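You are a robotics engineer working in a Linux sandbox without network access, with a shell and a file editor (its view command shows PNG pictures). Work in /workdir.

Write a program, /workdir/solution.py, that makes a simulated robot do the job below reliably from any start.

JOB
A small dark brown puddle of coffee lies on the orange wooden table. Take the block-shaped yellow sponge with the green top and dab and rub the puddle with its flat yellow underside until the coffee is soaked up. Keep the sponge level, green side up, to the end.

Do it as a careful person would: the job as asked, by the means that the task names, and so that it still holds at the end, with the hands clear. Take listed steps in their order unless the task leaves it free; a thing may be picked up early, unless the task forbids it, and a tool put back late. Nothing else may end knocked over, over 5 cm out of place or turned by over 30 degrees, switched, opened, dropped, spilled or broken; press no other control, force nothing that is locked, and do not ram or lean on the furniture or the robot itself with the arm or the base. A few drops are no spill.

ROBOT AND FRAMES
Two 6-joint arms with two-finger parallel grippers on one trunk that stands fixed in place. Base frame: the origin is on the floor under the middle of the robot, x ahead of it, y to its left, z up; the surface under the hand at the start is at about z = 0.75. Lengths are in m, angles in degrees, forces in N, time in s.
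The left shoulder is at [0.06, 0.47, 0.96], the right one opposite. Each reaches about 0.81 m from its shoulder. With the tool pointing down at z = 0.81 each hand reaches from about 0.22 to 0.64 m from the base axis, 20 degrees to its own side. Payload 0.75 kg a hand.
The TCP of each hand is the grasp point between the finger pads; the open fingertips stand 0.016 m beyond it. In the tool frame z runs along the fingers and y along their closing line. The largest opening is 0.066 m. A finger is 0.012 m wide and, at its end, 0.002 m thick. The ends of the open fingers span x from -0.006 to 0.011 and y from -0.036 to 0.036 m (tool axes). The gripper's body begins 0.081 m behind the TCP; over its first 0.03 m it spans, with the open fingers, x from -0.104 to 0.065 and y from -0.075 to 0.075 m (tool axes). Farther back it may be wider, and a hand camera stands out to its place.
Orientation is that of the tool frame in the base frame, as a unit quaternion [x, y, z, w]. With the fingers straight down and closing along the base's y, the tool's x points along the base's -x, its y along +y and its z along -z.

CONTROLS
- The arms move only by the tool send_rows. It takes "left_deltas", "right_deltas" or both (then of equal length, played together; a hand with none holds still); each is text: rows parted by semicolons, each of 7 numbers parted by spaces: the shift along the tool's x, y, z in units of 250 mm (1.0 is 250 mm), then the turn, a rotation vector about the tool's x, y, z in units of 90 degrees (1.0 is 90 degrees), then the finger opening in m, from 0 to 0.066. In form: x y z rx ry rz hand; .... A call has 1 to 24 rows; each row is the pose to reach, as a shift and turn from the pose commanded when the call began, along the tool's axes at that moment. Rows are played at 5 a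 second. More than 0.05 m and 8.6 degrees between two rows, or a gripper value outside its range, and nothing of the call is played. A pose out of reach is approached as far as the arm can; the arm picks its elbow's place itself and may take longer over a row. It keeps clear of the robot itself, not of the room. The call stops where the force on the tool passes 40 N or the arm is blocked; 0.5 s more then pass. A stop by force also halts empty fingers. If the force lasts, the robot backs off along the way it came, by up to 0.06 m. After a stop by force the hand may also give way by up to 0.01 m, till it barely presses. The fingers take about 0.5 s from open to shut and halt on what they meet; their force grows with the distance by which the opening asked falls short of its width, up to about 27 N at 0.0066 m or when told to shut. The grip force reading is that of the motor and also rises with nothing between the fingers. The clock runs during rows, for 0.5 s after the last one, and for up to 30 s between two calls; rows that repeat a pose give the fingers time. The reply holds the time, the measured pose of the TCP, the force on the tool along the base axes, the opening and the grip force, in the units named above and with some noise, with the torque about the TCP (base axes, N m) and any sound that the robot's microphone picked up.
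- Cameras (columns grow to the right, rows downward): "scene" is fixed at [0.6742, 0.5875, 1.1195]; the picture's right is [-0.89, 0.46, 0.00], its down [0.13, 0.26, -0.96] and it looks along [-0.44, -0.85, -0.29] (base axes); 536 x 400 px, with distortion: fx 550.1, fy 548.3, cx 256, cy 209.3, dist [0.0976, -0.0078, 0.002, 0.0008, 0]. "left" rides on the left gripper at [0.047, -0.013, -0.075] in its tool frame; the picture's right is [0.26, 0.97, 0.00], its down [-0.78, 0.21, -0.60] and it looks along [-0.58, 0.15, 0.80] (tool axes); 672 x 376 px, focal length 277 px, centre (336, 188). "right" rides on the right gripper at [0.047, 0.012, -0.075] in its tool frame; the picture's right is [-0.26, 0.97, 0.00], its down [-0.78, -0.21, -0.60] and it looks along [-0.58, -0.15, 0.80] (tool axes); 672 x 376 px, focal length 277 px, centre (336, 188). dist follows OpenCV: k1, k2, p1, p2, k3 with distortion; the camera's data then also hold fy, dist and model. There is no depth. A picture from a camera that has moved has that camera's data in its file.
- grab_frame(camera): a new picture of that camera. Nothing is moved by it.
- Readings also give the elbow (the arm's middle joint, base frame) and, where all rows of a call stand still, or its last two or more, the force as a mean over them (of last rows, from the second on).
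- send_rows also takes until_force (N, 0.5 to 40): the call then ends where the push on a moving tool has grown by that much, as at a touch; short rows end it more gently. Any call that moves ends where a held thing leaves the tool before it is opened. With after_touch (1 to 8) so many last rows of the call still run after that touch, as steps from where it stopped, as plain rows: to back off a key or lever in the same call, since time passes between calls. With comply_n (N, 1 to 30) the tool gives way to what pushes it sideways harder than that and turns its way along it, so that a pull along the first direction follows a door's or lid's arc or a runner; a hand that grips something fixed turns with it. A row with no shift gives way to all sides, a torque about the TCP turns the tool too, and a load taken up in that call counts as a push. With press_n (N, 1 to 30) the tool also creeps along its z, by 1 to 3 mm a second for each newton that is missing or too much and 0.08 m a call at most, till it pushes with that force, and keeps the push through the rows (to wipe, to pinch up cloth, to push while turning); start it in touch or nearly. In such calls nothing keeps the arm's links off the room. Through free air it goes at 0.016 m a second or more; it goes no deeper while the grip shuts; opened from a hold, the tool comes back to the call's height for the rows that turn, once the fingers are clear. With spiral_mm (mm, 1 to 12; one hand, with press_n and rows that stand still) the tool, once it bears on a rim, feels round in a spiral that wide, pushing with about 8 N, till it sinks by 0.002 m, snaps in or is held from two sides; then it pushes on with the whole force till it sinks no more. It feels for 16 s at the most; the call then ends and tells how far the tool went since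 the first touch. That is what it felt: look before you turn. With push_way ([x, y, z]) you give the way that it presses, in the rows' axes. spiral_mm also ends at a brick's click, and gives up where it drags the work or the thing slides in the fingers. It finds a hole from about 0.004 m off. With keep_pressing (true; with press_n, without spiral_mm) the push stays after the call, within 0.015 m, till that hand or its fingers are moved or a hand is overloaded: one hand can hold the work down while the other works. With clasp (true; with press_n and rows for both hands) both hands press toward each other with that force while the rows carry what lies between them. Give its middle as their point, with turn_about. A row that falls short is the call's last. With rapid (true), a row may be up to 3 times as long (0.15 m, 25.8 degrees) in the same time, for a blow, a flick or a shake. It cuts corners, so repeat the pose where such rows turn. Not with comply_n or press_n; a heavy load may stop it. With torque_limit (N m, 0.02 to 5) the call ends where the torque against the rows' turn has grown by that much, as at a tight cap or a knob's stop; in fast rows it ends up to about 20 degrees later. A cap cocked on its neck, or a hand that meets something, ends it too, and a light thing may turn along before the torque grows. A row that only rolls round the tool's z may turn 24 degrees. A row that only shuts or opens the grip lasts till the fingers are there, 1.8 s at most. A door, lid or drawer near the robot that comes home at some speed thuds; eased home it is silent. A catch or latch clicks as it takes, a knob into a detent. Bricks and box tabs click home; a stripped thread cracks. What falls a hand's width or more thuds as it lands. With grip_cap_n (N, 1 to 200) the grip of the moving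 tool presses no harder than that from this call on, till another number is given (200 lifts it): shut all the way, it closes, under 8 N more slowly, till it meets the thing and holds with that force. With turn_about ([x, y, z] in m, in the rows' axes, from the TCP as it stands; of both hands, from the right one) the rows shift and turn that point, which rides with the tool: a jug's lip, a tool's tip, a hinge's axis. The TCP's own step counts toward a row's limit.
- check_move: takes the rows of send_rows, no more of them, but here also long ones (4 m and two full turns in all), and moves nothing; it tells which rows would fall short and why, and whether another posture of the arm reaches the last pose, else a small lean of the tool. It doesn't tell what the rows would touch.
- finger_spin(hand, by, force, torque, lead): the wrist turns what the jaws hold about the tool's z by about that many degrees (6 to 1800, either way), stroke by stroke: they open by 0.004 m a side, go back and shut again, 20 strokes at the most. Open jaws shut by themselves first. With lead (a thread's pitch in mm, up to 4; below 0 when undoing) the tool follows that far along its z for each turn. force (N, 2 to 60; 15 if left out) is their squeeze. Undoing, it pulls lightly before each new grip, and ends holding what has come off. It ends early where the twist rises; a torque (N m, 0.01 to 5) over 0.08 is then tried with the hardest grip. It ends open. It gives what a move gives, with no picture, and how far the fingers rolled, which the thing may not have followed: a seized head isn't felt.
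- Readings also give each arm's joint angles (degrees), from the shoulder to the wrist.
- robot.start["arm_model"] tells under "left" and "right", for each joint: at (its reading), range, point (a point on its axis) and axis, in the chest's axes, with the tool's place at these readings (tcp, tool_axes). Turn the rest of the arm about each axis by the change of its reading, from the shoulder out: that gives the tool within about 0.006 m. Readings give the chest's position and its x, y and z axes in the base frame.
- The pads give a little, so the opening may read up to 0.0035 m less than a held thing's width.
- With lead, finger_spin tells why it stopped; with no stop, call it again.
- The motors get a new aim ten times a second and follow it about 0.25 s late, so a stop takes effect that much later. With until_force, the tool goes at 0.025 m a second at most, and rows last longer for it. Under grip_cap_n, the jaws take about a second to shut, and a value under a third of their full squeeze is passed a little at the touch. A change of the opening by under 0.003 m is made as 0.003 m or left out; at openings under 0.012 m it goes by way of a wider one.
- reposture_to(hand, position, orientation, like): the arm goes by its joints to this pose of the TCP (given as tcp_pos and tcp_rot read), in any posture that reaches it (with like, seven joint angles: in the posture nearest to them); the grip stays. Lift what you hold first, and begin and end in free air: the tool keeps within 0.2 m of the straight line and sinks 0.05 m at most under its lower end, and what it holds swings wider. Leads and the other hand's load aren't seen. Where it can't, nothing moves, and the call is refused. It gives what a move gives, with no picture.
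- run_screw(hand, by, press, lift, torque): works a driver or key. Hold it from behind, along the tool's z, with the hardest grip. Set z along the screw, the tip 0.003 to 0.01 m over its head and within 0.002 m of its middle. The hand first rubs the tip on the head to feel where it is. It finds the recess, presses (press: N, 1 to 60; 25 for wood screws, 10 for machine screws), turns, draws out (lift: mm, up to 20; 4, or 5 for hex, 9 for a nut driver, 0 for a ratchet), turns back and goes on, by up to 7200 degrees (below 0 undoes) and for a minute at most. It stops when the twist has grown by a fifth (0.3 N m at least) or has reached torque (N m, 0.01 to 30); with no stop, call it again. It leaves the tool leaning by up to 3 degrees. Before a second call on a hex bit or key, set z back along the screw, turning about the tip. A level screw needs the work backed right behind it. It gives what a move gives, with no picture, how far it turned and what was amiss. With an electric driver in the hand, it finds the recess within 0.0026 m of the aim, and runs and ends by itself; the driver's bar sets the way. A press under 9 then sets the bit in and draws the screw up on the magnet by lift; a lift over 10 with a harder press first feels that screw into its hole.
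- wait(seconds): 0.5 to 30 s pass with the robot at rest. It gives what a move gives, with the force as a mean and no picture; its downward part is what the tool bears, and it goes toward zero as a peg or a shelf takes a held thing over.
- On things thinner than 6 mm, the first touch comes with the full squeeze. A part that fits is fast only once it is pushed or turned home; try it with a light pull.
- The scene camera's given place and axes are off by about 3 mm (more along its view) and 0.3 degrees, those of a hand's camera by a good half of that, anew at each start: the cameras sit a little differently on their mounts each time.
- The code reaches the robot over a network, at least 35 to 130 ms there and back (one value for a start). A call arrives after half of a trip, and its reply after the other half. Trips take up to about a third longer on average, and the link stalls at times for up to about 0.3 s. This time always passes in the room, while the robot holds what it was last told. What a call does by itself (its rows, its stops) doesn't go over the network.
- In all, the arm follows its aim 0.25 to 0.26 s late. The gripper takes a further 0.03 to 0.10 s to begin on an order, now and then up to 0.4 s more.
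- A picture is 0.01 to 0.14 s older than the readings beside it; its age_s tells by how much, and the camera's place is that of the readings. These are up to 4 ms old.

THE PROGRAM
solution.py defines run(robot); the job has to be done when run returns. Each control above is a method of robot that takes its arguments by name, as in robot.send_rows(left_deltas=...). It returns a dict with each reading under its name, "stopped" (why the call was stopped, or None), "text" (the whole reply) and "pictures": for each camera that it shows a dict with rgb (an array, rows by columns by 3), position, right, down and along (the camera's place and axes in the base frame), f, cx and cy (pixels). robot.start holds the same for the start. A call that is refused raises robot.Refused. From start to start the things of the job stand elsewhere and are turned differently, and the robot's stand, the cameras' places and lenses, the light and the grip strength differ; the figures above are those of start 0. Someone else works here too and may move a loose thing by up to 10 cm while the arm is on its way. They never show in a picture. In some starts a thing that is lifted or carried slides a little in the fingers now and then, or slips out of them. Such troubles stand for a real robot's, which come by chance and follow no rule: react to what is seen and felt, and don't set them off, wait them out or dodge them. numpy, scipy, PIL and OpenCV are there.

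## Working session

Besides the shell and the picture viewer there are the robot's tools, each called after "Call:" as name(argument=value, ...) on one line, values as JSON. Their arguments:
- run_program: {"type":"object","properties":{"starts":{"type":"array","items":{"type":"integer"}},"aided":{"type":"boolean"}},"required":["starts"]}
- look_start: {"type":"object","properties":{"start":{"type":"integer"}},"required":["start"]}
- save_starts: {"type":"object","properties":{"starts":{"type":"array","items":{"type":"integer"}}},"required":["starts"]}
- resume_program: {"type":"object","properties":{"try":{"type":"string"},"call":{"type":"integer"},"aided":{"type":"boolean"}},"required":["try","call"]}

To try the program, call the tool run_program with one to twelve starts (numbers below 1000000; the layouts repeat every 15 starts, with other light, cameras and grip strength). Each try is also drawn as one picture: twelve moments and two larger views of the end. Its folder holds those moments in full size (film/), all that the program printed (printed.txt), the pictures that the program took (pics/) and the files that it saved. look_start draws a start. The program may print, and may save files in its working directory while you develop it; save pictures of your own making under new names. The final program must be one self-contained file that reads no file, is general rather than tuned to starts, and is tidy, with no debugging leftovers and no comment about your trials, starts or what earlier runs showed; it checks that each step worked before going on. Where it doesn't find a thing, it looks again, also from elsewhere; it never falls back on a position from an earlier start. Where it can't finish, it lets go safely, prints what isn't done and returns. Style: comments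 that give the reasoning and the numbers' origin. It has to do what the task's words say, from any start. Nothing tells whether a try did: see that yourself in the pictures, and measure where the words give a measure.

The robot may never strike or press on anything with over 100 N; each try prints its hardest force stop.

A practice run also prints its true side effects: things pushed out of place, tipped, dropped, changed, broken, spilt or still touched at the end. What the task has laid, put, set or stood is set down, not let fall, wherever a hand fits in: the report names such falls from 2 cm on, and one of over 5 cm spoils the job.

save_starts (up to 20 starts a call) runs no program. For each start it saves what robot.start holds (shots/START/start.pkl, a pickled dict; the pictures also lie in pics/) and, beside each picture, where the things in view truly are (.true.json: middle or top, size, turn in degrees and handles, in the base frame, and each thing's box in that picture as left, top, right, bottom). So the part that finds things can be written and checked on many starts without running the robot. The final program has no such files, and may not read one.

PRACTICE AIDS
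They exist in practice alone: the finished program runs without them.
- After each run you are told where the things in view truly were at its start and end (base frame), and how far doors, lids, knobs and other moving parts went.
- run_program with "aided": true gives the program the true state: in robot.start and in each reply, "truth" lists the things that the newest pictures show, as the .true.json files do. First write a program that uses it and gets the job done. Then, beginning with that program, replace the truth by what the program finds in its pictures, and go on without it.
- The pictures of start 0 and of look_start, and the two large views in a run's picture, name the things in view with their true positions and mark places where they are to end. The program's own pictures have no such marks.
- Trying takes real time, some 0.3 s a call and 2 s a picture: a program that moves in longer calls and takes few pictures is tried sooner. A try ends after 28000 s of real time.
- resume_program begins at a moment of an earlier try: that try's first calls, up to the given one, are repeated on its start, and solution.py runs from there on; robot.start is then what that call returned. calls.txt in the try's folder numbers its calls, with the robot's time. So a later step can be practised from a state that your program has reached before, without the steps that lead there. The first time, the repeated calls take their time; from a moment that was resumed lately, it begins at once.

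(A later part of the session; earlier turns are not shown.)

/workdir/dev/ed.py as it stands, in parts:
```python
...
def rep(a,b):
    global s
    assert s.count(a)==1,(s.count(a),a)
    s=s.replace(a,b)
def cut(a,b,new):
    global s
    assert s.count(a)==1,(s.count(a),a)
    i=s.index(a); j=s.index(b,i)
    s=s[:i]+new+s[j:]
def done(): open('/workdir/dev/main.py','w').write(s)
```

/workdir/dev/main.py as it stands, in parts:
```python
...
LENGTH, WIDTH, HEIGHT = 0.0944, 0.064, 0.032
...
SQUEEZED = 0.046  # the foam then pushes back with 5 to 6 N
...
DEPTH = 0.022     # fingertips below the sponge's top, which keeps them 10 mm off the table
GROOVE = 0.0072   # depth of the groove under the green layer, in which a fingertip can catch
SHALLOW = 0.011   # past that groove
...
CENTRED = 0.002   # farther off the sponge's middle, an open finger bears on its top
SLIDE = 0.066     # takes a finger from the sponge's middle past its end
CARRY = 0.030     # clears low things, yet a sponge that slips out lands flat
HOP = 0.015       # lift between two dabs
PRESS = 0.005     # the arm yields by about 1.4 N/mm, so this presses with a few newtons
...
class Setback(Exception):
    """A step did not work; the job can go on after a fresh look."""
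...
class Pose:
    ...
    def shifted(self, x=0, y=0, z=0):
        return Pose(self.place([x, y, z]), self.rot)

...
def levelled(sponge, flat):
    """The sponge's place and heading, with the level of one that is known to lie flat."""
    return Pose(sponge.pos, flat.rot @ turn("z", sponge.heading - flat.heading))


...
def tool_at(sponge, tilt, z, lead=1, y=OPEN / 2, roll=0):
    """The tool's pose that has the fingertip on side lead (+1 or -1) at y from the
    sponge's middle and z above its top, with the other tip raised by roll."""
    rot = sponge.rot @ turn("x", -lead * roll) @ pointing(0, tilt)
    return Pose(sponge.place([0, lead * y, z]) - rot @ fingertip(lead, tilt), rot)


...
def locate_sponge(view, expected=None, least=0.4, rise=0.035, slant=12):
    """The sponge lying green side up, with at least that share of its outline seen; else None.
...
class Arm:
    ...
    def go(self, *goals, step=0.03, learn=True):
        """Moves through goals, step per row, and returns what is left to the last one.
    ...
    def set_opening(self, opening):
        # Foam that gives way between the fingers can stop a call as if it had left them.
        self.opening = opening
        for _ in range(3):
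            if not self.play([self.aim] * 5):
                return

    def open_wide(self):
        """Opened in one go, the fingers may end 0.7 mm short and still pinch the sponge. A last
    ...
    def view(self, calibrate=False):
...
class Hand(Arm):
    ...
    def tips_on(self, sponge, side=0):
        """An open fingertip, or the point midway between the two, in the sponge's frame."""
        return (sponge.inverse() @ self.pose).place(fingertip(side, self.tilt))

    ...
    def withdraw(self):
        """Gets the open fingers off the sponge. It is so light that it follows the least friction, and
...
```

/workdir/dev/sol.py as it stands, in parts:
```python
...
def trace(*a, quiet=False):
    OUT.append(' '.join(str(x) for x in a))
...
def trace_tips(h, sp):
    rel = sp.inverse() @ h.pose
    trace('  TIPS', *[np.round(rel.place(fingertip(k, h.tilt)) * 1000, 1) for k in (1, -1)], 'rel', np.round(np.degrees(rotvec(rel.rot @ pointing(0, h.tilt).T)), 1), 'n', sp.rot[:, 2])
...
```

```bash
cd /workdir/dev; sed -n 330,680p main.py
```

```text
def cell_of(xy):
    index = np.rint((np.asarray(xy) - CELLS[0, 0]) / CELL).astype(int)
    return tuple(np.clip(index, 0, np.array(CELLS.shape[:2]) - 1).T)


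def distance_from(mask):
    return ndimage.distance_transform_edt(~mask) * CELL if mask.any() else np.ones(mask.shape)


def read_surface(view):
    """Where a picture shows coffee, and where bare wood. Colours count relative to the
    wood's, since exposure and colour cast differ from camera to camera."""
    pixels = view.project(np.dstack([CELLS, np.full(CELLS.shape[:2], TABLE_Z)])).astype(np.float32)
    r, g, b = cv2.split(cv2.GaussianBlur(cv2.remap(view.rgb, pixels, None, cv2.INTER_LINEAR), (0, 0), 0.6) + 1)
    orange = (r > 90) & (g > 0.55 * r) & (g < 0.97 * r) & (b < 0.7 * g)
    if not orange.any():
        return Surface(orange, orange)
    # The wood's green is at most 0.74 of its red; more means that the red is overexposed.
    wood_green = np.median(g[orange])
    red, green = r / max(np.median(r[orange]), wood_green / 0.74), g / wood_green
    # Coffee keeps about 0.55 of the wood's red and 0.33 of its green. Shadows and dried
    # stains dim both alike, and the fingers are darker still.
    coffee = (red > 0.33) & (green < 0.8 * red) & (green < 0.62) & (b < 1.1 * g)
    # The lamp's white reflection is coffee too, where it lies within 25 mm of it all round.
    between = distance_from(distance_from(coffee) > 0.025) > 0.025
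    wet = coffee | (between & (red > 0.55) & (b > 0.62 * r))
    return Surface(wet, ~wet & (red > 0.4) & (green > 0.8 * red) & (g < 1.02 * r) & (b < 0.75 * g))


def puddle_in(surface):
    """The broadest wet patch, if over 25 mm wide (red handles and wires are narrower),
    with any splashes within 15 mm of it; else None."""
    inside = distance_from(~ndimage.binary_closing(surface.wet, iterations=2))
    if inside.max() < 0.0125:
        return None
    groups = ndimage.label(distance_from(surface.wet) < 0.0075)[0]
    return surface.wet & (groups == groups.flat[inside.argmax()])


def laid_on(puddle, surface):
    """A puddle from one picture, shifted by up to 4 cm to agree with what another shows of it."""
    most = round(0.04 / CELL)
    agrees = np.pad(surface.wet.astype(float) - surface.bare, most)
    rows, columns = np.nonzero(puddle)
    shifts = [(i, j) for i in range(-most, most + 1) for j in range(-most, most + 1)]
    best = max(shifts, key=lambda s: agrees[rows + most + s[0], columns + most + s[1]].sum() - np.hypot(*s))
    trace('  shift', best)  #DEV
    return np.roll(puddle, best, (0, 1))


# ---------------------------------------------------------------- one arm

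class Chain:
    """An arm's kinematics, from the robot's own model of it."""

    JOINTS = [0, 1, 3, 4, 5, 6]  # of the seven readings, the third is no joint

    def __init__(self, start, side):
        model, chest = start["arm_model"][side], np.array(start["chest position"])
        self.at = np.radians(model["at"])[self.JOINTS]
        self.points = np.array(model["point"])[self.JOINTS] + chest
        self.axes = np.array(model["axis"])[self.JOINTS]
        self.tool = Pose(model["tcp"] + chest, Rotation.from_matrix(np.transpose(model["tool_axes"])).as_matrix())

    def forward(self, angles):
        """The tool's pose and the Jacobian."""
        link, axes, points = Pose(np.zeros(3), np.eye(3)), [], []
        for axis, point, angle in zip(self.axes, self.points, angles - self.at):
            axes.append(link.rot @ axis)
            points.append(link.place(point))
            rot = Rotation.from_rotvec(axis * angle).as_matrix()
            link = link @ Pose(point - rot @ point, rot)
        tool = link @ self.tool
        return tool, np.c_[np.cross(axes, tool.pos - points), axes].T

    def after(self, angles, change):
        """The joint angles after the tool's pose has changed by so much."""
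        goal = self.forward(angles)[0] + change
        for _ in range(40):
            tool, jacobian = self.forward(angles)
            step = np.linalg.solve(jacobian.T @ jacobian + 1e-6 * np.eye(6), jacobian.T @ (goal - tool))
            angles = angles + step / max(1, np.abs(step).max() / 0.3)
            if np.abs(step).max() < 1e-5:
                break
        return angles


class Arm:
    """Moves one arm to poses in the frame of its readings, and takes its pictures."""

    # Friction leaves each joint short of its aim by this much, whichever way it
    # moves (the measured lag, from the shoulder to the wrist).
    STICK = np.radians([0.13, 1.25, 0.5, 0.15, 0.25, 0.2])

    def __init__(self, robot, side):
        self.robot, self.side, self.reply = robot, side, robot.start
        self.chain = Chain(robot.start, side)
        self.shoulder = self.chain.points[1]
        self.aim, self.opening = self.pose, OPEN  # as last commanded
        self.sag = np.zeros(6)                    # what the aim needs on top, learnt on the way
        self.mount, self.mount_share = np.zeros(3), 0
        self.parked = False

    @property
    def pose(self):
        return Pose(self.reply[f"{self.side}_tcp_pos"],
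                    Rotation.from_quat(self.reply[f"{self.side}_tcp_rot"]).as_matrix())

    @property
    def width(self):
        return self.reply[f"{self.side}_width"]

    @property
    def feels_grip(self):
        return self.width < SQUEEZED + 0.005 and self.reply[f"{self.side}_grasp_force"] > GRIP_FELT

    def bearing(self, xy):
        return np.degrees(np.arctan2(xy[..., 1] - self.shoulder[1], xy[..., 0] - self.shoulder[0]))

    def reach(self, xy, heading, tilt):
        """Shoulder to wrist with the fingers on a sponge at xy."""
        lean, rise = WRIST_TO_TIPS * direction(90 - tilt)
        level = np.linalg.norm(xy[..., :2] - lean * direction(heading) - self.shoulder[:2], axis=-1)
        return np.hypot(level, TABLE_Z + HEIGHT + rise - self.shoulder[2])

    def play(self, poses):
        """Sends poses as rows. Returns why the robot stopped, or None."""
        self.parked = False
        for first in range(0, len(poses), 24):
            part = poses[first:first + 24]
            steps = [self.aim.inverse() @ pose for pose in part]
            rows = [(*step.pos / 0.25, *rotvec(step.rot) / (np.pi / 2), self.opening) for step in steps]
            text = "; ".join(" ".join(f"{value:.5f}" for value in row) for row in rows)
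            self.reply = self.robot.send_rows(**{f"{self.side}_deltas": text})
            trace_reply(self)  #DEV
            if self.reply["stopped"]:
                self.aim = self.pose
                return self.reply["stopped"]
            self.aim = part[-1]
        return None

    def way_to(self, goal, step):
        """Rows from the aim to goal. The wrist rolls the way that keeps it within its range."""
        swing = (wrap(goal.heading - self.bearing(goal.pos)) - wrap(self.aim.heading - self.bearing(self.aim.pos))
                 + self.bearing(goal.pos) - self.bearing(self.aim.pos))
        rest = Pose(goal.pos, turn("z", -swing) @ goal.rot) - self.aim
        degrees = abs(swing) + np.degrees(np.linalg.norm(rest[3:]))
        count = int(max(np.linalg.norm(rest[:3]) / step, degrees / 7.5)) + 1  # a row may turn 8.6
        poses = [self.aim + rest * k / count for k in range(1, count + 1)]
        return [Pose(pose.pos, turn("z", swing * k / count) @ pose.rot) for k, pose in enumerate(poses, 1)]

    def go(self, *goals, step=0.03, learn=True):
        """Moves through goals, step per row, and returns what is left to the last one.
        learn is for free air only: against a touch it would press ever harder."""
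        angles = np.radians(self.reply[f"{self.side}_joint angles"])[Chain.JOINTS]
        aim, pose, rows = self.aim, self.pose, []
        for goal in goals:
            # Aim beyond the goal by what friction will hold back of each joint that moves.
            reached = self.chain.after(angles, goal - pose)
            lead = self.chain.forward(reached)[1] @ (self.STICK * np.clip((reached - angles) / np.radians(0.15), -1, 1))
            rows += self.way_to(goal + (self.sag + lead), step)
            self.aim, pose, angles = rows[-1], goal, reached
        self.aim = aim
        stopped = self.play(rows + rows[-1:])
        if stopped:
            raise (LostTouch if "left the tool" in stopped else Setback)(stopped)
        miss = goals[-1] - self.pose
        trace('    miss', miss[:3] * 1000, np.degrees(miss[3:]))  #DEV
        if np.linalg.norm(miss[:3]) > 0.03:
            raise Setback(f"the {self.side} arm fell short of its goal")
        if learn:
            self.sag += 0.8 * miss
        return miss

    def set_opening(self, opening):
        # Foam that gives way between the fingers can stop a call as if it had left them.
        self.opening = opening
        for _ in range(3):
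            if not self.play([self.aim] * 5):
                return

    def open_wide(self):
        """Opened in one go, the fingers may end 0.7 mm short and still pinch the sponge. A last
        short step (the gripper makes none under 3 mm) brings them to their stop."""
        for _ in range(3):
            self.set_opening(OPEN - 0.005)
            self.set_opening(OPEN)
            if self.width > OPEN - 0.00015:
                return

    def view(self, calibrate=False):
        view = View(self.robot.grab_frame(camera=self.side)["pictures"][self.side], on_hand=True)
        if calibrate:
            error, share = mount_error(view, self.pose)
            trace('  mount', error * 1000, share)  #DEV
            if share >= self.mount_share:
                self.mount, self.mount_share = error, share
        view.pos += self.pose.rot @ self.mount
        return view

    def view_from_above(self, xy):
        """A picture that shows xy midway between the fingertips, where 0.1 m round it are in
        plain view: the camera looks past the TCP 25 degrees ahead of the tool's axis."""
        heading, tilt = self.bearing(xy), 10
        back, up = 0.2 * direction(90 - 25 - tilt)
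        self.go(Pose([*(xy - back * direction(heading)), TABLE_Z + up], pointing(heading, tilt)), learn=False)
        return self.view()

    def park(self):
        """High up on its own side, out of the other arm's way, looking at the table's middle."""
        if not self.parked:
            inward = -np.sign(self.shoulder[1])
            xy = self.shoulder[:2] + 0.3 * direction(40 * inward)
            self.go(Pose([*xy, TABLE_Z + 0.25], pointing(55 * inward, 10)), step=0.04, learn=False)
            self.parked = True


# ---------------------------------------------------------------- handling the sponge

Grip = namedtuple("Grip", "heading tilt reach")


class Hand(Arm):
    """Takes, carries and lets go of the sponge."""

    def __init__(self, robot, side):
        super().__init__(robot, side)
        self.sponge = None   # where it last lay flat between this hand's fingers
        self.hold = None     # the tool's pose in the sponge's frame while it is squeezed
        self.outline = None  # and its green top in the hand's picture
        self.tilt, self.tilts_tried = 0, []

    def choose_grip(self, sponge, tilts, later_reach):
        """The way to take the sponge that strains the arm least, here and where it has to go:
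        later_reach(tilt). Other things equal, an upright tool, an untwisted wrist and a tilt
        that hasn't just failed. Each is weighed as so much more reach."""
        options = []
        for heading in (sponge.heading, sponge.heading + 180):
            twist = abs(wrap(heading - self.bearing(sponge.pos)))
            for tilt in tilts if twist < 130 else ():
                here, later = self.reach(sponge.pos, heading, tilt), later_reach(tilt)
                # With the tool nearly in line with the forearm, any small turn swings the wrist far.
                forearm_slope = np.degrees(np.arccos(min(here / ARM_LENGTH, 1)))
                bend = 90 - tilt * np.cos(np.radians(twist)) - forearm_slope
                strain = max(here - EASY_REACH, 0) + max(later - EASY_REACH, 0) + 0.002 * max(25 - bend, 0)
                cost = strain + 0.0003 * tilt + 0.00005 * twist + 0.01 * self.tilts_tried.count(tilt)
                options.append((cost, Grip(heading, tilt, here)))
        return min(options)[1]

    def see_sponge(self, expected, least, calibrate=False):
        sponge = locate_sponge(self.view(calibrate), expected, least)
        if sponge is None:
            raise Setback("the sponge is not lying flat before the fingers")
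        trace_tips(self, sponge)  #DEV
        return sponge

    def tips_on(self, sponge, side=0):
        """An open fingertip, or the point midway between the two, in the sponge's frame."""
        return (sponge.inverse() @ self.pose).place(fingertip(side, self.tilt))

    def survey(self, sponge, grip):
        """Hovers where the whole sponge is in view, and returns its pose."""
        self.tilt, sponge = grip.tilt, lying(sponge.pos, grip.heading)
        self.tilts_tried.append(self.tilt)
        self.go(tool_at(sponge.shifted(x=-0.02 - 0.001 * self.tilt), self.tilt, 0.045))
        return self.see_sponge(sponge, 0.4, calibrate=True)

    def straddle(self, sponge):
        """Brings a finger down each side of the sponge. With 1 mm to spare a side, going straight
        down would catch an edge and tip it. So one finger goes down first, well clear, and
        pushes the sponge a little; that puts the other just past the far edge."""
        # The wrist leans to the first finger's side: toward the shoulder, for reach.
        lead = np.sign(sponge.rot[:, 1] @ (self.shoulder - sponge.pos)) or 1
        clear = WIDTH / 2 + 0.006

        def at(y, z, roll=ROLL):
            return tool_at(sponge, self.tilt, z, lead, y, roll)

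        # The readings' error changes with the posture: aim anew till the sponge lies as expected.
        for _ in range(3):
            for z in (0.020, 0.010, 0.004):  # short steps, in which the sag is learnt
                self.go(at(clear, z))
            expected, sponge = sponge, self.see_sponge(sponge, 0.25)
            if lie_alike(sponge, expected, 0.008, 5):
                break
            if not lie_alike(sponge, expected, 0.03, 15):
                raise Setback("the sponge has been moved")
        else:
            raise Setback("the sponge does not lie still")
        self.go(at(clear, -0.003))
        for _ in range(3):
            if abs(self.go(at(clear, -SHALLOW))[2]) < 0.002:
                break
        # Push 3 mm, and 2 mm more with each third of the roll, so that the first finger stays in touch.
        # It also sinks, since the readings drift by a few mm in the roll and it must stay under the groove.
        self.go(at(WIDTH / 2 - 0.003, -SHALLOW), step=0.003)
        for third, sink in ((1, 0), (2, 0.002), (3, 0.004)):
            self.go(at(WIDTH / 2 - 0.003 - 0.002 * third, -SHALLOW - sink, ROLL * (1 - third / 3)), learn=False)
        self.sponge = sponge.shifted(y=-lead * 0.010)

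        # A finger caught on the edge would dent the outline or tilt the sponge. One that only rubs
        # does so a little too, so the level stays the one seen before the touch.
        for _ in range(4):
            seen = self.see_sponge(self.sponge, 0.25)
            x, y, z = self.tips_on(seen)
            if abs(y) > CENTRED or abs(x) > 0.02 or seen.rot[:, 2] @ sponge.rot[:, 2] < np.cos(np.radians(6)):
                raise Setback("the sponge is not squarely between the fingers")
            self.sponge = levelled(seen, sponge)
            if abs(z + DEPTH) < 0.0035:
                return
            for depth in ((z - DEPTH) / 2, -DEPTH):
                self.go(tool_at(self.sponge.shifted(x=x, y=y), self.tilt, depth), step=0.004)
        raise Setback("the fingers did not get down beside the sponge")

    def take(self, sponge):
        self.straddle(sponge)
        self.set_opening(SQUEEZED)
        self.outline = green_mask(self.view())
        if not self.feels_grip:
            raise Setback("the fingers closed on nothing")
        self.hold, self.tilts_tried = self.sponge.inverse() @ self.pose, []
        self.carry([self.held.pos], self.held.heading, CARRY, step=0.01)

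    @property
    def held(self):
        return self.pose @ self.hold.inverse()

    def flat_at(self, xy, heading, height):
        """The sponge's pose in this arm's readings when it is level over xy. What the readings
        are off by lies mostly in the shoulder and elbow, so it turns along with the arm."""
        swing = self.bearing(xy) - self.bearing(self.sponge.pos)
        rot = turn("z", swing) @ self.sponge.rot @ turn("z", heading - self.sponge.heading - swing)
        return Pose([*xy[:2], self.sponge.pos[2] + height], rot)

    def check_hold(self, look):
        """Whether the sponge is still felt and, with look, sits in the fingers as it did."""
        if not self.feels_grip:
            self.reply = self.robot.wait(seconds=0.5)  # a stop may have caught the fingers on their way
        if not self.feels_grip:
            raise Setback("the sponge slipped out of the fingers")
        outline = green_mask(self.view()) if look else self.outline
        if look: trace('  HELD', outline.sum(), round((outline & self.outline).sum() / (outline | self.outline).sum(), 2))  #DEV
        # The outlines overlap by over 0.9 in a firm hold; 0.75 is a slide of about 10 mm.
        if (outline & self.outline).sum() < 0.75 * (outline | self.outline).sum():
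            # It may hang lower by up to DEPTH. Reckoning with half of that, it can be
            # set down without a fall or a hard push.
            self.outline, self.hold = outline, self.hold + np.r_[0, 0, DEPTH / 2, 0, 0, 0]
            raise Setback("the sponge has slid in the fingers")

    def carry(self, places, heading, height, step=0.02):
```

```bash
cd /workdir/dev; sed -n 680,982p main.py; cat e14.py
```

```text
    def carry(self, places, heading, height, step=0.02):
        """Moves the held sponge through places, its underside at height over the table.
        Without a heading it points away from the shoulder."""
        for _ in range(10):
            goals = [self.flat_at(xy, self.bearing(xy) if heading is None else heading, height) for xy in places]
            try:
                self.go(*(goal @ self.hold for goal in goals), step=step, learn=height > 0)
            except LostTouch:
                # With foam this also comes while it is still held: look, and if so go on from here.
                self.check_hold(look=True)
                places = places[np.argmin([np.linalg.norm(goal.pos - self.held.pos) for goal in goals]):]
            else:
                self.check_hold(look=height >= HOP)
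                return
        raise Setback("the hold on the sponge is unsteady")

    def lower(self, xy, heading, press):
        """Down on the table at xy. The stop on the way learns the sag for a move downward."""
        self.carry([xy], heading, 0.006, step=0.01)
        self.carry([xy], heading, -press, step=0.004)

    def rub(self, strokes, press):
        """Down on the table, along each stroke (a list of places), and up. With one place, it is a dab."""
        self.carry(strokes[0][:1], None, HOP)
        self.lower(strokes[0][0], None, press)
        for stroke in strokes:
            self.carry(stroke, None, -press, step=0.007)
        self.carry(strokes[-1][-1:], None, HOP, step=0.01)

    def let_go(self):
        """From any state to open fingers, clear of the sponge."""
        if self.hold:
            if self.feels_grip:
                self.lower(self.held.pos, self.held.heading, 0.001)
            else:  # the fingers may have closed on its top
                self.go(self.flat_at(self.held.pos, self.held.heading, CARRY) @ self.hold, step=0.01)
            self.sponge, self.hold = self.flat_at(self.held.pos, self.held.heading, 0), None
        if self.opening < OPEN:
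            self.open_wide()
        if self.sponge:
            self.withdraw()
            self.sponge = None
        if self.pose.pos[2] < TABLE_Z + 0.1:
            self.go(Pose([*self.pose.pos[:2], TABLE_Z + 0.11], self.pose.rot), step=0.015, learn=False)

    def withdraw(self):
        """Gets the open fingers off the sponge. It is so light that it follows the least friction, and
        a fingertip drawn up past the groove can hook it. So they slide off its end, a little downhill,
        which presses it on the table; and the hand rises only once both tips are seen to be clear."""
        flat, place = self.sponge, None
        for _ in range(10):
            seen = locate_sponge(self.view(), self.sponge, 0.25, rise=0.08, slant=40)
            trace_tips(self, seen or self.sponge)  #DEV
            tips = np.array([self.tips_on(seen or self.sponge, side) for side in (1, -1)])
            if all(z > 0.002 or abs(x) > SLIDE - 0.009 or abs(y) > WIDTH / 2 + 0.008 for x, y, z in tips):
                return
            self.sponge = levelled(seen or self.sponge, flat)
            place = place or Pose([*self.sponge.pos[:2], min(self.sponge.pos[2], flat.pos[2] + 0.003)], self.sponge.rot)
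            moved = self.sponge.pos - place.pos
            x, y, z = tips.mean(0)
            astride = abs(y) < 0.007 and np.abs(tips[:, 0]).max() < LENGTH / 2 + 0.01
            if astride and (np.linalg.norm(moved) > 0.03 or moved[2] > 0.012):
                # It has come along: put it back, with the tips 4 mm off the table at least, and let go anew.
                trace('PUT BACK')  #DEV
                self.set_opening(SQUEEZED)
                self.go(tool_at(place.shifted(x=x), self.tilt, max(z - 0.002, 0.004 - HEIGHT)), step=0.01, learn=False)
                self.sponge = place
                self.open_wide()
            elif astride and seen and abs(y) < CENTRED and np.ptp(tips[:, 2]) < 0.003 and z < -GROOVE - 0.002:
                # It lies square between tips that are under the groove.
                start = min(z, 0.004 - DEPTH)
                way = np.linspace((x, start), (-SLIDE, max(start - 0.004, 0.006 - HEIGHT)), 4)
                for back, depth in way if start < z else way[1:]:
                    self.go(tool_at(self.sponge.shifted(x=back), self.tilt, depth), step=0.006)
            else:
                # A finger may be pressing on its edge, which dents or rolls it. Sliding would then tip it.
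                trace('UP')  #DEV
                self.go(self.pose + np.r_[0, 0, 0.008, 0, 0, 0], step=0.004, learn=False)
        raise Setback("the sponge clings to the fingers")


# ---------------------------------------------------------------- the job

class Job:
    def __init__(self, robot):
        self.robot = robot
        self.hands = [Hand(robot, side) for side in ("left", "right")]
        self.wiper = self.helper = None
        self.middle = None    # of the puddle
        self.puddle = None    # the map's cells that have been seen wet
        self.around = None    # bare wood round them
        self.free = None      # cells that the sponge may pass over
        self.home = None      # where the sponge was found
        self.rounds = 0
        self.dry = False

    def scene(self):
        return View(self.robot.grab_frame(camera="scene")["pictures"]["scene"], on_hand=False)

    def look_around(self):
        """Sets of pictures from ever more places: with the hands parked, then over each part of the table."""
        for hand in self.hands:
            hand.park()
        yield [self.scene()] + [hand.view() for hand in self.hands]
        for hand in self.hands:
            for x, y in ((0.35, 0.06), (0.52, 0.08), (0.55, 0.25), (0.38, 0.25)):
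                view = hand.view_from_above(np.array([x, y * np.sign(hand.shoulder[1])]))
                hand.park()
                yield [view]

    def inspect(self):
        """The puddle's place as the wiper's camera and the scene camera show it."""
        return read_surface(self.wiper.view_from_above(self.middle)), read_surface(self.scene())

    def find_puddle(self):
        for views in self.look_around():
            puddles = [p for p in (puddle_in(read_surface(view)) for view in views) if p is not None]
            if not puddles:
                continue
            self.middle = CELLS[max(puddles, key=np.sum)].mean(0)
            self.wiper, self.helper = sorted(self.hands, key=lambda hand: np.linalg.norm(hand.shoulder[:2] - self.middle))
            # Look from close by, and once more if that wasn't aimed at its middle.
            for _ in range(3):
                close, scene = self.inspect()
                puddle = puddle_in(close)
                if puddle is None or np.linalg.norm(CELLS[puddle].mean(0) - self.middle) < 0.02:
                    break
                self.middle = CELLS[puddle].mean(0)
            self.wiper.park()
            if puddle is not None:
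                # Either camera may misplace it by 2 or 3 cm, and the scene camera may show only a
                # part. So both places count.
                self.puddle = puddle | laid_on(puddle, scene)
                self.puddle |= scene.wet & (distance_from(self.puddle) < 0.015)
                self.around = close.bare
                trace('PUDDLE', CELLS[puddle].mean(0), puddle.sum(), CELLS[self.puddle].mean(0), self.puddle.sum(), self.wiper.side)  #DEV
                return
        raise Impasse("no puddle of coffee was found")

    def find_sponge(self):
        """The sponge's pose. Also maps the free table: a cell is free if any camera sees wood there."""
        self.free = self.around | self.puddle
        for views in self.look_around():
            for view in views:
                self.free |= read_surface(view).bare
            for view in views:
                sponge = locate_sponge(view)
                if sponge:
                    # The size in the picture tells the distance less well than the table's height does.
                    sponge = lying(view.on_plane(view.project(sponge.pos), TABLE_Z + HEIGHT)[0], sponge.heading)
                    # The table under it is free too, and the 35 mm round it that it may hide.
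                    under = np.abs(sponge.inverse().place(np.dstack([CELLS, 0 * CELLS[..., 0]]))[..., :2])
                    self.free |= (under < [LENGTH / 2 + 0.035, WIDTH / 2 + 0.035]).all(-1)
                    self.free = ndimage.binary_closing(self.free, iterations=3)
                    trace_map(self)  #DEV
                    return sponge
        raise Impasse("the sponge was not found lying green side up")

    def choose_spot(self, reach, near):
        """A dry, free spot for the sponge: within easy reach (given for all cells), with room round
        it, and as close to near as that allows."""
        room = distance_from(~self.free | self.puddle)
        cost = (3 * np.maximum(reach - EASY_REACH, 0) + 0.2 * np.linalg.norm(CELLS - near[:2], axis=-1)
                - np.minimum(room, 0.1))
        # The sponge's corners lie 0.057 from its middle. The gripper's body spans 0.13 from its
        # axis, and has to stay clear of the trunk.
        cost[(room < 0.07) | (reach > FULL_REACH) | (CELLS[..., 0] < 0.32)] = np.inf
        if np.isinf(cost.min()):
            raise Setback("there is no free spot for the sponge")
        trace('SPOT', CELLS.reshape(-1, 2)[cost.argmin()], 'room', room.flat[cost.argmin()], 'reach', reach.flat[cost.argmin()])  #DEV
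        return CELLS.reshape(-1, 2)[cost.argmin()]

    def lanes(self):
        """Arcs about the wiper's shoulder that cover the puddle, the middle one first. Along such an
        arc only the waist turns, so the sponge keeps its height. Each is a list of places."""
        shoulder, cells = self.wiper.shoulder[:2], CELLS[self.puddle]
        radii, bearings = np.linalg.norm(cells - shoulder, axis=1), self.wiper.bearing(cells)
        # The flat of the underside reaches 0.04 from its middle, of which 0.015 is kept as a
        # margin. Each further round goes wider, in case the pictures misplace the puddle.
        wider = 0.012 * self.rounds
        inner, outer = sorted((radii.min() + 0.025 - wider, radii.max() - 0.025 + wider))
        lanes = np.linspace(inner, outer, int((outer - inner) / 0.04) + 2)
        # The sponge's middle runs from rim to rim, which leaves half its width as a margin.
        beyond = np.degrees(wider / inner)
        arc = direction(np.linspace(bearings.min() - beyond, bearings.max() + beyond, 9))
        room = distance_from(~self.free)
        result = []
        for radius in sorted(lanes, key=lambda r: abs(r - lanes.mean())):
            # Two discs of 0.042, 0.016 before and behind its middle, cover the sponge.
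            fits = np.all([room[cell_of(shoulder + (radius + d) * arc)] > 0.042 for d in (-0.016, 0.016)], 0)
            if fits.any():
                result.append(shoulder + radius * arc[fits])
        if not result:
            raise Setback("there is no room to wipe")
        trace('LANES', lanes, [len(r) for r in result], bearings.min(), bearings.max())  #DEV
        return result

    def plan(self, sponge, lanes):
        """Which hand takes the sponge and how, and where and with what heading it sets it down."""
        wiper, helper, places = self.wiper, self.helper, np.concatenate(lanes)
        direct = wiper.choose_grip(sponge, WIPE_TILTS, lambda tilt: wiper.reach(places, wiper.bearing(places), tilt).max())
        if direct.reach > FAIR_REACH:
            # The helper sets it between the arms, lengthwise to the wiper, either end first.
            spot = self.choose_spot(np.maximum(helper.reach(CELLS, 0, 0), wiper.reach(CELLS, wiper.bearing(CELLS), 20)), sponge.pos)
            headings = (wiper.bearing(spot), wiper.bearing(spot) + 180)

            def reach_there(heading, tilt):
                return max(helper.reach(xy, heading, tilt) for xy in (spot, spot - SLIDE * direction(heading)))

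            grip = helper.choose_grip(sponge, FETCH_TILTS, lambda tilt: min(reach_there(h, tilt) for h in headings))
            if grip.reach < FULL_REACH:
                return helper, grip, spot, min(headings, key=lambda h: (max(reach_there(h, grip.tilt), EASY_REACH)
                                                                       + 0.0002 * abs(wrap(h - grip.heading))))
        if direct.reach > FULL_REACH:
            raise Impasse("the sponge is out of reach")
        return wiper, direct, self.choose_spot(wiper.reach(CELLS, wiper.bearing(CELLS), direct.tilt), self.home), None

    def wipe(self, lanes):
        """Dabs take up the bulk, so that rubbing doesn't push it about; rubbing takes the film.
        Each further round presses 2 mm deeper, in case the sponge had hardly touched."""
        hand, press = self.wiper, PRESS + 0.002 * self.rounds
        first = lanes[0]
        dabs = [first[len(first) // 2], first[len(first) // 8], first[-1 - len(first) // 8]]
        hand.carry(dabs[:1], None, CARRY)
        for xy in dabs:
            hand.rub([[xy]], press)
        for lane in lanes:
            hand.rub([lane, lane[::-1], lane], press)
        hand.carry(lanes[-1][-1:], None, CARRY)
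        self.rounds += 1

    def is_dry(self):
        """Whether the puddle's place is seen, as bare wood. What is still wet joins the puddle."""
        close, scene = self.inspect()
        wet = (close.wet | scene.wet) & (distance_from(self.puddle) < 0.04)
        seen = (close.bare | scene.bare)[self.puddle].mean()
        self.puddle |= wet
        trace('DRY? wet cells', wet.sum(), 'seen', seen)  #DEV
        return wet.sum() * CELL ** 2 < 10e-6 and seen > 0.95  # 10 square mm: less than a drop

    def attempt(self):
        """One hand takes the sponge, wipes if it is the wiper, and sets it down."""
        sponge, lanes = self.find_sponge(), self.lanes()
        if self.home is None:
            self.home = sponge.pos
        # The sponge may be moved while the hand is on its way: plan anew till it lies as expected.
        for _ in range(4):
            hand, grip, spot, heading = self.plan(sponge, lanes)
            trace('PLAN', hand.side, sponge.pos, round(sponge.heading), grip, spot, heading)  #DEV
            (self.helper if hand is self.wiper else self.wiper).park()
            expected, sponge = sponge, hand.survey(sponge, grip)
            if lie_alike(sponge, expected, 0.02, 12):
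                break
        else:
            raise Setback("the sponge does not lie where it is expected")
        hand.take(sponge)
        if hand is self.wiper:
            self.wipe(lanes)
        hand.carry([spot], heading, CARRY)
        hand.let_go()
        if hand is self.wiper:
            self.dry = self.is_dry()

    def let_go(self):
        """Whether both hands have got clear."""
        for _ in range(3):
            try:
                for hand in self.hands:
                    hand.let_go()
                return True
            except (Setback, self.robot.Refused) as why:
                print(f"Letting go again: {why}")
        return False

    def do(self):
        for _ in range(ATTEMPTS):
            try:
                if self.puddle is None:
                    self.find_puddle()
                if not self.dry and self.rounds < ROUNDS:
                    self.attempt()
                if self.dry:
                    self.find_sponge()  # parks the hands, and sees that it lies level
                    return
                if self.rounds == ROUNDS:
                    raise Impasse("some coffee is still on the table")
            except (Setback, self.robot.Refused) as why:
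                print(f"Looking again: {why}")
                if not self.let_go():
                    raise Impasse("a hand is not clear of the sponge") from why
        raise Impasse("too many steps went amiss")


def run(robot):
    job = Job(robot)
    try:
        job.do()
        print("The coffee is soaked up; the sponge lies level and the hands are clear.")
    except Impasse as why:
        job.let_go()
        print(f"Not done: {why}. The coffee is {'' if job.dry else 'not '}soaked up.")
    finally:  #DEV
        trace_save()  #DEV

def run(robot):
    """Catches and slips made on purpose, to try the way out."""
    job = Job(robot)
    rng = np.random.default_rng(int(robot.start['left_tcp_pos'][0] * 1e4))
    try:
        job.find_puddle()
        while not job.dry: job.attempt()
        hand = job.wiper
        sponge = None
        for k in range(16):
            try:
                sponge = sponge or job.find_sponge()
                sponge = hand.survey(sponge, hand.choose_grip(sponge, (20, 25), lambda t: 0))
                if k % 2:
                    off, depth = rng.choice([-1, 1]) * rng.uniform(0.001, 0.005), rng.uniform(0.012, 0.02)
                    for z in (0.02, 0.01, 0.004):
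                        hand.go(tool_at(sponge.shifted(y=off), hand.tilt, z))
                    sponge = hand.see_sponge(sponge, 0.25)
                    hand.go(tool_at(sponge.shifted(y=off), hand.tilt, 0.002))
                    hand.sponge = sponge; spot = sponge.pos[:2]
                    hand.go(tool_at(sponge.shifted(y=off), hand.tilt, -depth), step=0.004, learn=False)
                    n0 = len(OUT); what = f'catch {off * 1000:.1f} {depth * 1000:.0f}'
                else:
                    hand.take(sponge)
                    spot, height = np.array([0.42, 0.06]) + rng.uniform(-0.03, 0.03, 2), rng.uniform(0.012, 0.024)
                    hand.carry([spot], None, CARRY)
                    hand.go(hand.flat_at(spot, hand.bearing(spot), height) @ hand.hold, step=0.01)
                    n0 = len(OUT)
                    hand.opening = OPEN; hand.play([hand.aim] * 3)
                    if k % 4: hand.go(hand.pose + np.r_[rng.uniform(-0.005, 0.005, 2), 0, 0, 0, 0], learn=False)
                    hand.set_opening(SQUEEZED)
                    try:
                        hand.check_hold(True); why = 'held'
                    except Setback as e:
                        why = str(e)[11:19]
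                    what = f'slip{k % 4} {height * 1000:.0f} {why}'
                ok = job.let_go()
                T = [l for l in OUT[n0:] if l.startswith('  TIPS')]
                slant = max(round(np.degrees(np.arccos(min(1, np.array(l.split(' n [')[1].strip(']').split(), float) @ sponge.rot[:, 2])))) for l in T)
                acts = ''.join('P' if 'PUT' in l else 'U' if l == 'UP' else '?' if 'located None' in l else '.' if 'TIPS' in l else '' for l in OUT[n0:])
                end = locate_sponge(hand.view(), None, 0.3)
                trace('CYCLE', what, ok, acts, 'slant', slant, 'drag', end and round(np.linalg.norm(end.pos[:2] - spot) * 1000), T[0].split('rel')[0])
                sponge = end and lying(end.pos, end.heading)
            except Setback as why:
                print('Setback', why)
                job.let_go(); sponge = None
    except Impasse as why:
        print(why)
    finally:
        trace_save()
```

```bash
cd /workdir/dev; cat ed.py; ls ../runs | tail -8; grep -h CYCLE ../runs/023_*/out.txt | head -70
```

```text
s=open('/workdir/dev/main.py').read()
def rep(a,b):
    global s
    assert s.count(a)==1,(s.count(a),a)
    s=s.replace(a,b)
def cut(a,b,new):
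    global s
    assert s.count(a)==1,(s.count(a),a)
    i=s.index(a); j=s.index(b,i)
    s=s[:i]+new+s[j:]
def done(): open('/workdir/dev/main.py','w').write(s)
021_start27
022_start27
022_start30
022_start35
023_start27
023_start28
023_start30
023_start35
CYCLE slip0 21 has slid True .. slant 2 drag 6   TIPS [ -2.6  34.1 -14.5] [  0.4 -31.9 -14. ] 
CYCLE catch -3.7 15 True .U.U. slant 5 drag 5   TIPS [  1.3  29.4 -11.6] [  0.7 -36.4 -17. ] 
CYCLE slip2 16 has slid True .. slant 2 drag 2   TIPS [  1.8  33.1 -15.7] [  3.7 -32.9 -15.9] 
CYCLE catch -4.0 17 True .U.U. slant 3 drag 4   TIPS [ -0.9  29.5 -13.3] [ -0.9 -36.4 -16.7] 
CYCLE slip0 18 has slid True .. slant 2 drag 5   TIPS [ -3.3  33.3 -12.5] [ -4.4 -32.7 -13.1] 
CYCLE catch -4.6 18 True .U.U.U. slant 6 drag 5   TIPS [  0.9  28.8 -13.1] [  0.8 -36.8 -20. ] 
CYCLE slip2 14 has slid True .. slant 2 drag 4   TIPS [ -3.8  32.5 -11.7] [ -6.  -33.5 -12.1] 
CYCLE catch -1.6 18 True ?.U.U. slant 3 drag 5   TIPS [ -0.6  32.4 -15.6] [ -0.7 -33.6 -15.8] 
CYCLE slip0 20 has slid True ... slant 2 drag 25   TIPS [ -7.6  34.4 -11.2] [ -6.6 -31.6 -11.2] 
CYCLE catch -1.1 13 True .. slant 2 drag 3   TIPS [  0.6  33.3 -12.2] [  0.6 -32.7 -12.7] 
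CYCLE slip2 20 has slid True .. slant 1 drag 3   TIPS [ -1.3  33.4 -11.4] [ -1.8 -32.6 -11.1] 
CYCLE catch -4.6 18 True .U.U.U. slant 3 drag 4   TIPS [  0.1  29.1 -12.4] [  1.2 -36.8 -16. ] 
CYCLE slip0 13 has slid True .. slant 2 drag 2   TIPS [ -0.5  33.7 -14.7] [ -0.9 -32.3 -15.8] 
CYCLE catch 3.3 19 True .U.U. slant 3 drag 4   TIPS [  2.4  36.6 -15.5] [  1.3 -29.4 -13.4] 
CYCLE slip2 22 slipped  True . slant 1 drag 2   TIPS [ 4.6 40.7 13.9] [  2.8 -25.2  13.9] 
CYCLE catch 2.9 12 True .U.U. slant 2 drag 4   TIPS [  1.3  37.  -12. ] [  0.9 -29.  -10. ] 
CYCLE slip0 16 has slid True .. slant 2 drag 5   TIPS [ -1.4  32.8 -13.4] [ -3.2 -33.2 -14.1] 
CYCLE catch 2.2 20 True ?.U.U.U. slant 3 drag 5   TIPS [  2.6  33.7 -15.6] [  2.8 -32.3 -15.5] 
CYCLE slip2 23 has slid True .U.U.U. slant 4 drag 9   TIPS [  4.1  34.2 -18.5] [  6.2 -31.6 -14. ] 
CYCLE catch -3.9 12 True ?.U.U. slant 1 drag 5   TIPS [ 2.4 28.9 -9.3] [  2.1 -37.1  -9.2] 
CYCLE slip0 18 has slid True .. slant 1 drag 5   TIPS [  2.1  33.5 -11.8] [  1.6 -32.5 -11.3] 
CYCLE catch 3.5 19 True .U.U.U. slant 3 drag 4   TIPS [  2.2  38.3 -18.1] [  1.8 -27.6 -14.6] 
CYCLE slip2 15 has slid True .. slant 2 drag 1   TIPS [  2.5  32.9 -14.2] [  2.9 -33.1 -14. ] 
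CYCLE catch -4.4 14 True ?.U.U. slant 4 drag 7   TIPS [  1.7  30.  -12.1] [  1.5 -36.  -12.1] 
CYCLE slip0 22 has slid True .. slant 2 drag 10   TIPS [  1.8  34.1 -14.5] [  4.5 -31.8 -12.3] 
CYCLE catch -2.9 17 True ?.U.U. slant 0 drag 6   TIPS [  1.9  30.8 -14. ] [  2.6 -35.2 -13.7] 
CYCLE slip2 14 has slid True .. slant 0 drag 3   TIPS [  0.4  33.2 -14.5] [  0.6 -32.8 -15. ] 
CYCLE catch -4.1 12 True .U.U. slant 2 drag 6   TIPS [ 0.9 29.7 -9.3] [  1.1 -36.3 -12.2] 
CYCLE slip0 18 has slid True ..P.. slant 2 drag 6   TIPS [ -4.4  34.5 -13.6] [ -4.  -31.4 -11.6] 
CYCLE catch -3.4 20 True ?.U.U.U. slant 4 drag 6   TIPS [  2.5  30.5 -15.5] [  2.3 -35.5 -15.8] 
CYCLE slip2 13 has slid True .. slant 2 drag 4   TIPS [ -1.8  32.1 -15.2] [ -4.5 -33.8 -14.5] 
CYCLE catch 4.9 15 True .U.U. slant 1 drag 5   TIPS [  1.7  38.9 -13. ] [  1.  -27.  -11.1] 
CYCLE slip0 16 has slid True .U.U.U.U. slant 22 drag 17   TIPS [ 0.  31.7 -7.5] [ -0.7 -34.3  -7.6] 
CYCLE catch 2.4 12 True .U.U. slant 2 drag 2   TIPS [  0.5  36.3 -11.2] [  0.6 -29.6  -9.4] 
CYCLE slip2 18 has slid False .U.U.P.U.U.U.P.U.U.P.U.U.U.P.U.U.P.U.U.P.U.U.U.P.U.U.P.U.U.U slant 21 drag None   TIPS [ 0.3 33.5 -8.7] [  1.7 -32.4  -8.8] 
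CYCLE slip0 21 slipped  True . slant 0 drag 6   TIPS [-1.4 32.6 10.9] [ -0.8 -33.4  10.8] 
CYCLE catch -2.4 18 True .U.U.U. slant 5 drag 2   TIPS [ -0.7  30.6 -14.3] [  0.4 -35.1 -20. ] 
CYCLE slip2 21 slipped  True . slant 0 drag 6   TIPS [-0.4 41.2 13.8] [  2.4 -24.8  14.5] 
CYCLE catch -1.9 19 True .U.U. slant 5 drag 2   TIPS [  0.2  31.6 -13.5] [  0.9 -34.1 -19. ] 
CYCLE slip0 12 has slid True .. slant 1 drag 3   TIPS [  0.8  33.4 -11.8] [ -0.1 -32.6 -12.2] 
CYCLE catch 3.3 13 True ?.U.U. slant 0 drag 2   TIPS [ -1.   35.2 -12.6] [ -1.1 -30.8 -12.5] 
CYCLE slip2 15 has slid True .. slant 0 drag 4   TIPS [ -6.3  32.7 -12.4] [ -6.9 -33.3 -12.7] 
CYCLE catch -4.1 17 True ?.U.U. slant 1 drag 2   TIPS [  1.4  29.5 -15.6] [  1.6 -36.5 -15.4] 
CYCLE slip0 20 has slid True .. slant 0 drag 3   TIPS [  4.3  32.6 -10.4] [  2.8 -33.3 -10.1] 
CYCLE catch -4.4 13 True .U.U. slant 1 drag 2   TIPS [-0.4 29.4 -9. ] [  1.5 -36.6 -11.2] 
CYCLE slip2 13 has slid True .. slant 0 drag 4   TIPS [  5.7  33.  -12.8] [  1.9 -32.9 -12.5] 
CYCLE catch -4.1 13 True ?.U.U. slant 0 drag 2   TIPS [ -0.5  29.3 -11.5] [ -0.5 -36.7 -11.6] 
CYCLE slip0 13 has slid True .. slant 0 drag 6   TIPS [ -7.   32.7 -11.6] [ -6.  -33.3 -11.9] 
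CYCLE catch -4.3 12 True ?.U.U. slant 0 drag 2   TIPS [ 0.4 29.4 -9.2] [  0.4 -36.6  -9.4] 
CYCLE slip2 20 has slid True .U.U.U. slant 2 drag 5   TIPS [ -9.8  32.6 -10.5] [-11.5 -33.3 -13.8] 
CYCLE catch -4.3 14 True .U.U. slant 1 drag 1   TIPS [  0.4  29.6 -10.2] [  1.5 -36.4 -11.7] 
```

```bash
cd /workdir/dev; n=$(grep -n 'CYCLE catch 2.4 12' ../runs/023_start30/out.txt | cut -d: -f1); sed -n "$n,\$p" ../runs/023_start30/out.txt | grep -E 'TIPS|UP|PUT|CYCLE|HELD' | head -60; cat devtools.py
```

```text
CYCLE catch 2.4 12 True .U.U. slant 2 drag 2   TIPS [  0.5  36.3 -11.2] [  0.6 -29.6  -9.4] 
  TIPS [-45.6  35.7  43.5] [-45.8 -30.3  43.9] rel [-0.4  0.1 -0.2] n [-0.012 -0.006  1.   ]
  TIPS [ 1.6 28.4 21.4] [  1.8 -35.5   4.8] rel [14.6  0.8  0.2] n [-0.014  0.01   1.   ]
  TIPS [  0.6  33.5 -15.1] [  0.1 -32.5 -15.1] rel [-0.  -0.2 -0.4] n [-0.012  0.005  1.   ]
  TIPS [  2.1  33.6 -20.2] [  1.3 -32.4 -20.4] rel [ 0.1 -0.7 -0.7] n [-0.013  0.005  1.   ]
  HELD 39788 0.91
  HELD 39672 0.91
  HELD 34565 0.55
  TIPS [ 0.3 33.5 -8.7] [  1.7 -32.4  -8.8] rel [ 0.2 -0.9  1.3] n [-0.016  0.003  1.   ]
UP
  TIPS [-2.4 33.2 -5.1] [  0.6 -32.6  -9.8] rel [ 4.1 -0.4  2.6] n [0.027 0.055 0.998]
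UP
  TIPS [-2.5 33.1 -5. ] [  0.5 -32.7  -9.4] rel [ 3.8 -0.2  2.5] n [0.022 0.054 0.998]
PUT BACK
  TIPS [-1.5 32.4 -6.1] [  2.2 -33.4  -9.4] rel [ 2.9 -0.6  3.2] n [0.023 0.043 0.999]
UP
  TIPS [-2.1 31.9  1.7] [  1.9 -32.9 -10. ] rel [10.2 -0.6  3.5] n [0.122 0.125 0.985]
UP
  TIPS [10.3 31.4  5.4] [  2.5 -32.4  -9.7] rel [13.7  7.9 -5.9] n [0.045 0.282 0.958]
UP
  TIPS [10.  30.6  9.3] [  2.1 -32.1  -9.6] rel [17.3  9.6 -5.5] n [0.071 0.342 0.937]
PUT BACK
  TIPS [ 3.9 32.4  0. ] [  1.9 -32.8  -9.6] rel [ 8.4 -0.  -1.7] n [0.086 0.11  0.99 ]
UP
  TIPS [ 9.  32.   5.1] [  2.  -32.   -9.3] rel [13.   6.  -5.5] n [0.064 0.244 0.968]
UP
  TIPS [ 9.5 30.9  8.3] [  2.3 -32.1 -10. ] rel [16.5  7.6 -5.2] n [0.09  0.304 0.948]
PUT BACK
  TIPS [ 3.6 32.9 -2.3] [  1.8 -32.8  -8.7] rel [ 5.6 -0.2 -1.6] n [0.053 0.073 0.996]
UP
  TIPS [ 5.8 32.6  3.3] [  1.7 -32.2  -8.7] rel [10.6  3.4 -3.3] n [0.071 0.179 0.981]
UP
  TIPS [ 9.1 31.4  8. ] [  2.3 -32.   -9. ] rel [15.2  6.5 -5.1] n [0.086 0.273 0.958]
UP
  TIPS [ 9.4 31.3  7.9] [  2.5 -32.2  -8.9] rel [15.1  6.6 -5.2] n [0.084 0.272 0.959]
PUT BACK
  TIPS [ 4.7 32.7  0.6] [  1.5 -32.6  -8.6] rel [ 8.   0.9 -2.7] n [0.062 0.121 0.991]
UP
  TIPS [ 9.1 31.5  5.2] [  1.9 -32.5  -8.9] rel [12.7  6.5 -5.6] n [0.043 0.247 0.968]
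UP
  TIPS [ 9.7 31.1  7.7] [  2.3 -32.4  -8.7] rel [14.8  7.7 -5.6] n [0.053 0.289 0.956]
PUT BACK
  TIPS [ 4.9 32.8 -0.6] [  1.6 -32.6  -8.8] rel [ 7.1  1.1 -2.8] n [0.051 0.11  0.993]
UP
  TIPS [ 9.2 32.2  3.5] [  1.8 -32.3  -8.4] rel [10.8  6.6 -5.9] n [0.029 0.224 0.974]
UP
  TIPS [10.1 31.1  7.2] [  2.2 -32.4  -8.7] rel [14.5  8.7 -5.9] n [0.044 0.294 0.955]
PUT BACK
  TIPS [ 4.5 32.6 -1.9] [  1.4 -33.   -8.5] rel [ 5.7  1.3 -2.7] n [0.038 0.1   0.994]
UP
  TIPS [ 9.  32.3  2.1] [  1.7 -32.5  -8.4] rel [ 9.5  6.5 -5.8] n [0.014 0.206 0.979]
UP
  TIPS [10.6 30.9  6.6] [  2.4 -32.7  -8.7] rel [14.   9.  -6.2] n [0.036 0.29  0.956]
UP
  TIPS [10.5 31.2  7.3] [  2.4 -32.3  -8.7] rel [14.6  9.  -6. ] n [0.044 0.299 0.953]
PUT BACK
  TIPS [ 4.6 32.8 -1.2] [  0.2 -32.7  -8.1] rel [ 6.1  3.  -3.6] n [0.012 0.128 0.992]
UP
  TIPS [ 9.9 31.5  3.8] [  2.1 -32.8  -8.6] rel [11.4  7.8 -6. ] n [0.009 0.248 0.969]
UP


import pickle
np.set_printoptions(precision=3, suppress=True, linewidth=220)
OUT = []; MAPS = []
def trace(*a, quiet=False):
    OUT.append(' '.join(str(x) for x in a))
_print = print
def print(*a):
    _print(*a); trace('PRINT', *a)
def trace_reply(h):
    r = h.reply; s = h.side
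    trace(f"{s[0].upper()} t={r['clock']} p={np.array(r[s+'_tcp_pos'])} F={r[s+'_ft_force']} w={r[s+'_width']} g={r[s+'_grasp_force']} q={np.round(r[s+'_joint angles']).astype(int).tolist()} {r['stopped'] or ''} { {k: v for k, v in r.items() if not k.startswith(('left', 'right', 'chest', 'clock', 'stopped', 'text', 'pictures'))} or ''}")
def trace_tips(h, sp):
    rel = sp.inverse() @ h.pose
    trace('  TIPS', *[np.round(rel.place(fingertip(k, h.tilt)) * 1000, 1) for k in (1, -1)], 'rel', np.round(np.degrees(rotvec(rel.rot @ pointing(0, h.tilt).T)), 1), 'n', sp.rot[:, 2])
def trace_held(h):
    v = h.view(); m = green_mask(v)
    trace('  HELD', m.sum(), np.round(np.argwhere(m).mean(0), 1) if m.any() else None)
def trace_map(job):
    cv2.imwrite(f'map{len(MAPS)}.png', (job.free * 150 + job.puddle * 100).astype(np.uint8)[::-1, ::-1]); MAPS.append(0)
def trace_save():
    open('out.txt', 'w').write('\n'.join(OUT) + '\n')
```

```bash
cd /workdir/dev; cat > /tmp/p.py <<'EOF'
import sys; sys.path.insert(0,'/workdir/dev')
from ed import *; import ed
cut("    def withdraw(self):", "# ---------------------------------------------------------------- the job", '''    def withdraw(self):
        """Gets the open fingers off the sponge. It is so light that it follows the least friction, and
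        a fingertip drawn up past the groove can hook it. So they slide off its end, a little downhill,
        which presses it on the table; and the hand rises only once both tips are seen to be clear."""
        flat, place, may_sink = self.sponge, None, True
        for _ in range(12):
            seen = locate_sponge(self.view(), self.sponge, 0.25, rise=0.08, slant=40)
            trace_tips(self, seen or self.sponge)  #DEV
            tips = np.array([self.tips_on(seen or self.sponge, side) for side in (1, -1)])
            if all(z > 0.002 or abs(x) > SLIDE - 0.009 or abs(y) > WIDTH / 2 + 0.008 for x, y, z in tips):
                return
            self.sponge = levelled(seen or self.sponge, flat)
            place = place or Pose([*self.sponge.pos[:2], min(self.sponge.pos[2], flat.pos[2] + 0.003)], self.sponge.rot)
            moved = self.sponge.pos - place.pos
            x, y, z = tips.mean(0)
            astride = abs(y) < 0.007 and np.abs(tips[:, 0]).max() < LENGTH / 2 + 0.01
            centred = astride and seen and abs(y) < CENTRED
            square = centred and np.ptp(tips[:, 2]) < 0.003
            if astride and (np.linalg.norm(moved) > 0.03 or moved[2] > 0.012):
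                # It has come along: put it back, with the tips 4 mm off the table at least, and let go anew.
                trace('PUT BACK')  #DEV
                self.set_opening(SQUEEZED)
                self.go(tool_at(place.shifted(x=x), self.tilt, max(z - 0.002, 0.004 - HEIGHT)), step=0.01, learn=False)
                self.sponge, may_sink = place, True
                self.open_wide()
            elif square and z < -2 * GROOVE:
                for back, depth in np.linspace((x, z), (-SLIDE, max(z - 0.004, 0.006 - HEIGHT)), 4)[1:]:
                    self.go(tool_at(self.sponge.shifted(x=back), self.tilt, depth), step=0.006)
            elif may_sink and centred and -(2 * GROOVE if square else SHALLOW) < tips[:, 2].min() < -GROOVE / 2:
                # A tip is in the groove or close to it, as after a slip: get well under it first.
                trace('SINK')  #DEV
                for depth in ((z - DEPTH) / 2, -DEPTH):
                    self.go(tool_at(self.sponge.shifted(x=x), self.tilt, depth), step=0.004)
                may_sink = False
            else:
                # A finger may be pressing on its edge, which dents or rolls it. Sliding would then tip it.
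                trace('UP')  #DEV
                self.go(self.pose + np.r_[0, 0, 0.008, 0, 0, 0], step=0.004, learn=False)
        raise Setback("the sponge clings to the fingers")


''')
rep("HOP = 0.015       # lift between two dabs", "HOP = 0.010       # lift between two dabs; a sponge that slips out here has the tips under its groove")
ed.done()
EOF
python /tmp/p.py; sed -i "s/'U' if l == 'UP' else/'U' if l == 'UP' else 'S' if l == 'SINK' else/" e14.py; grep -n "SINK" e14.py main.py
```

```text
e14.py:41:                acts = ''.join('P' if 'PUT' in l else 'U' if l == 'UP' else 'S' if l == 'SINK' else '?' if 'located None' in l else '.' if 'TIPS' in l else '' for l in OUT[n0:])
main.py:755:                trace('SINK')  #DEV
```

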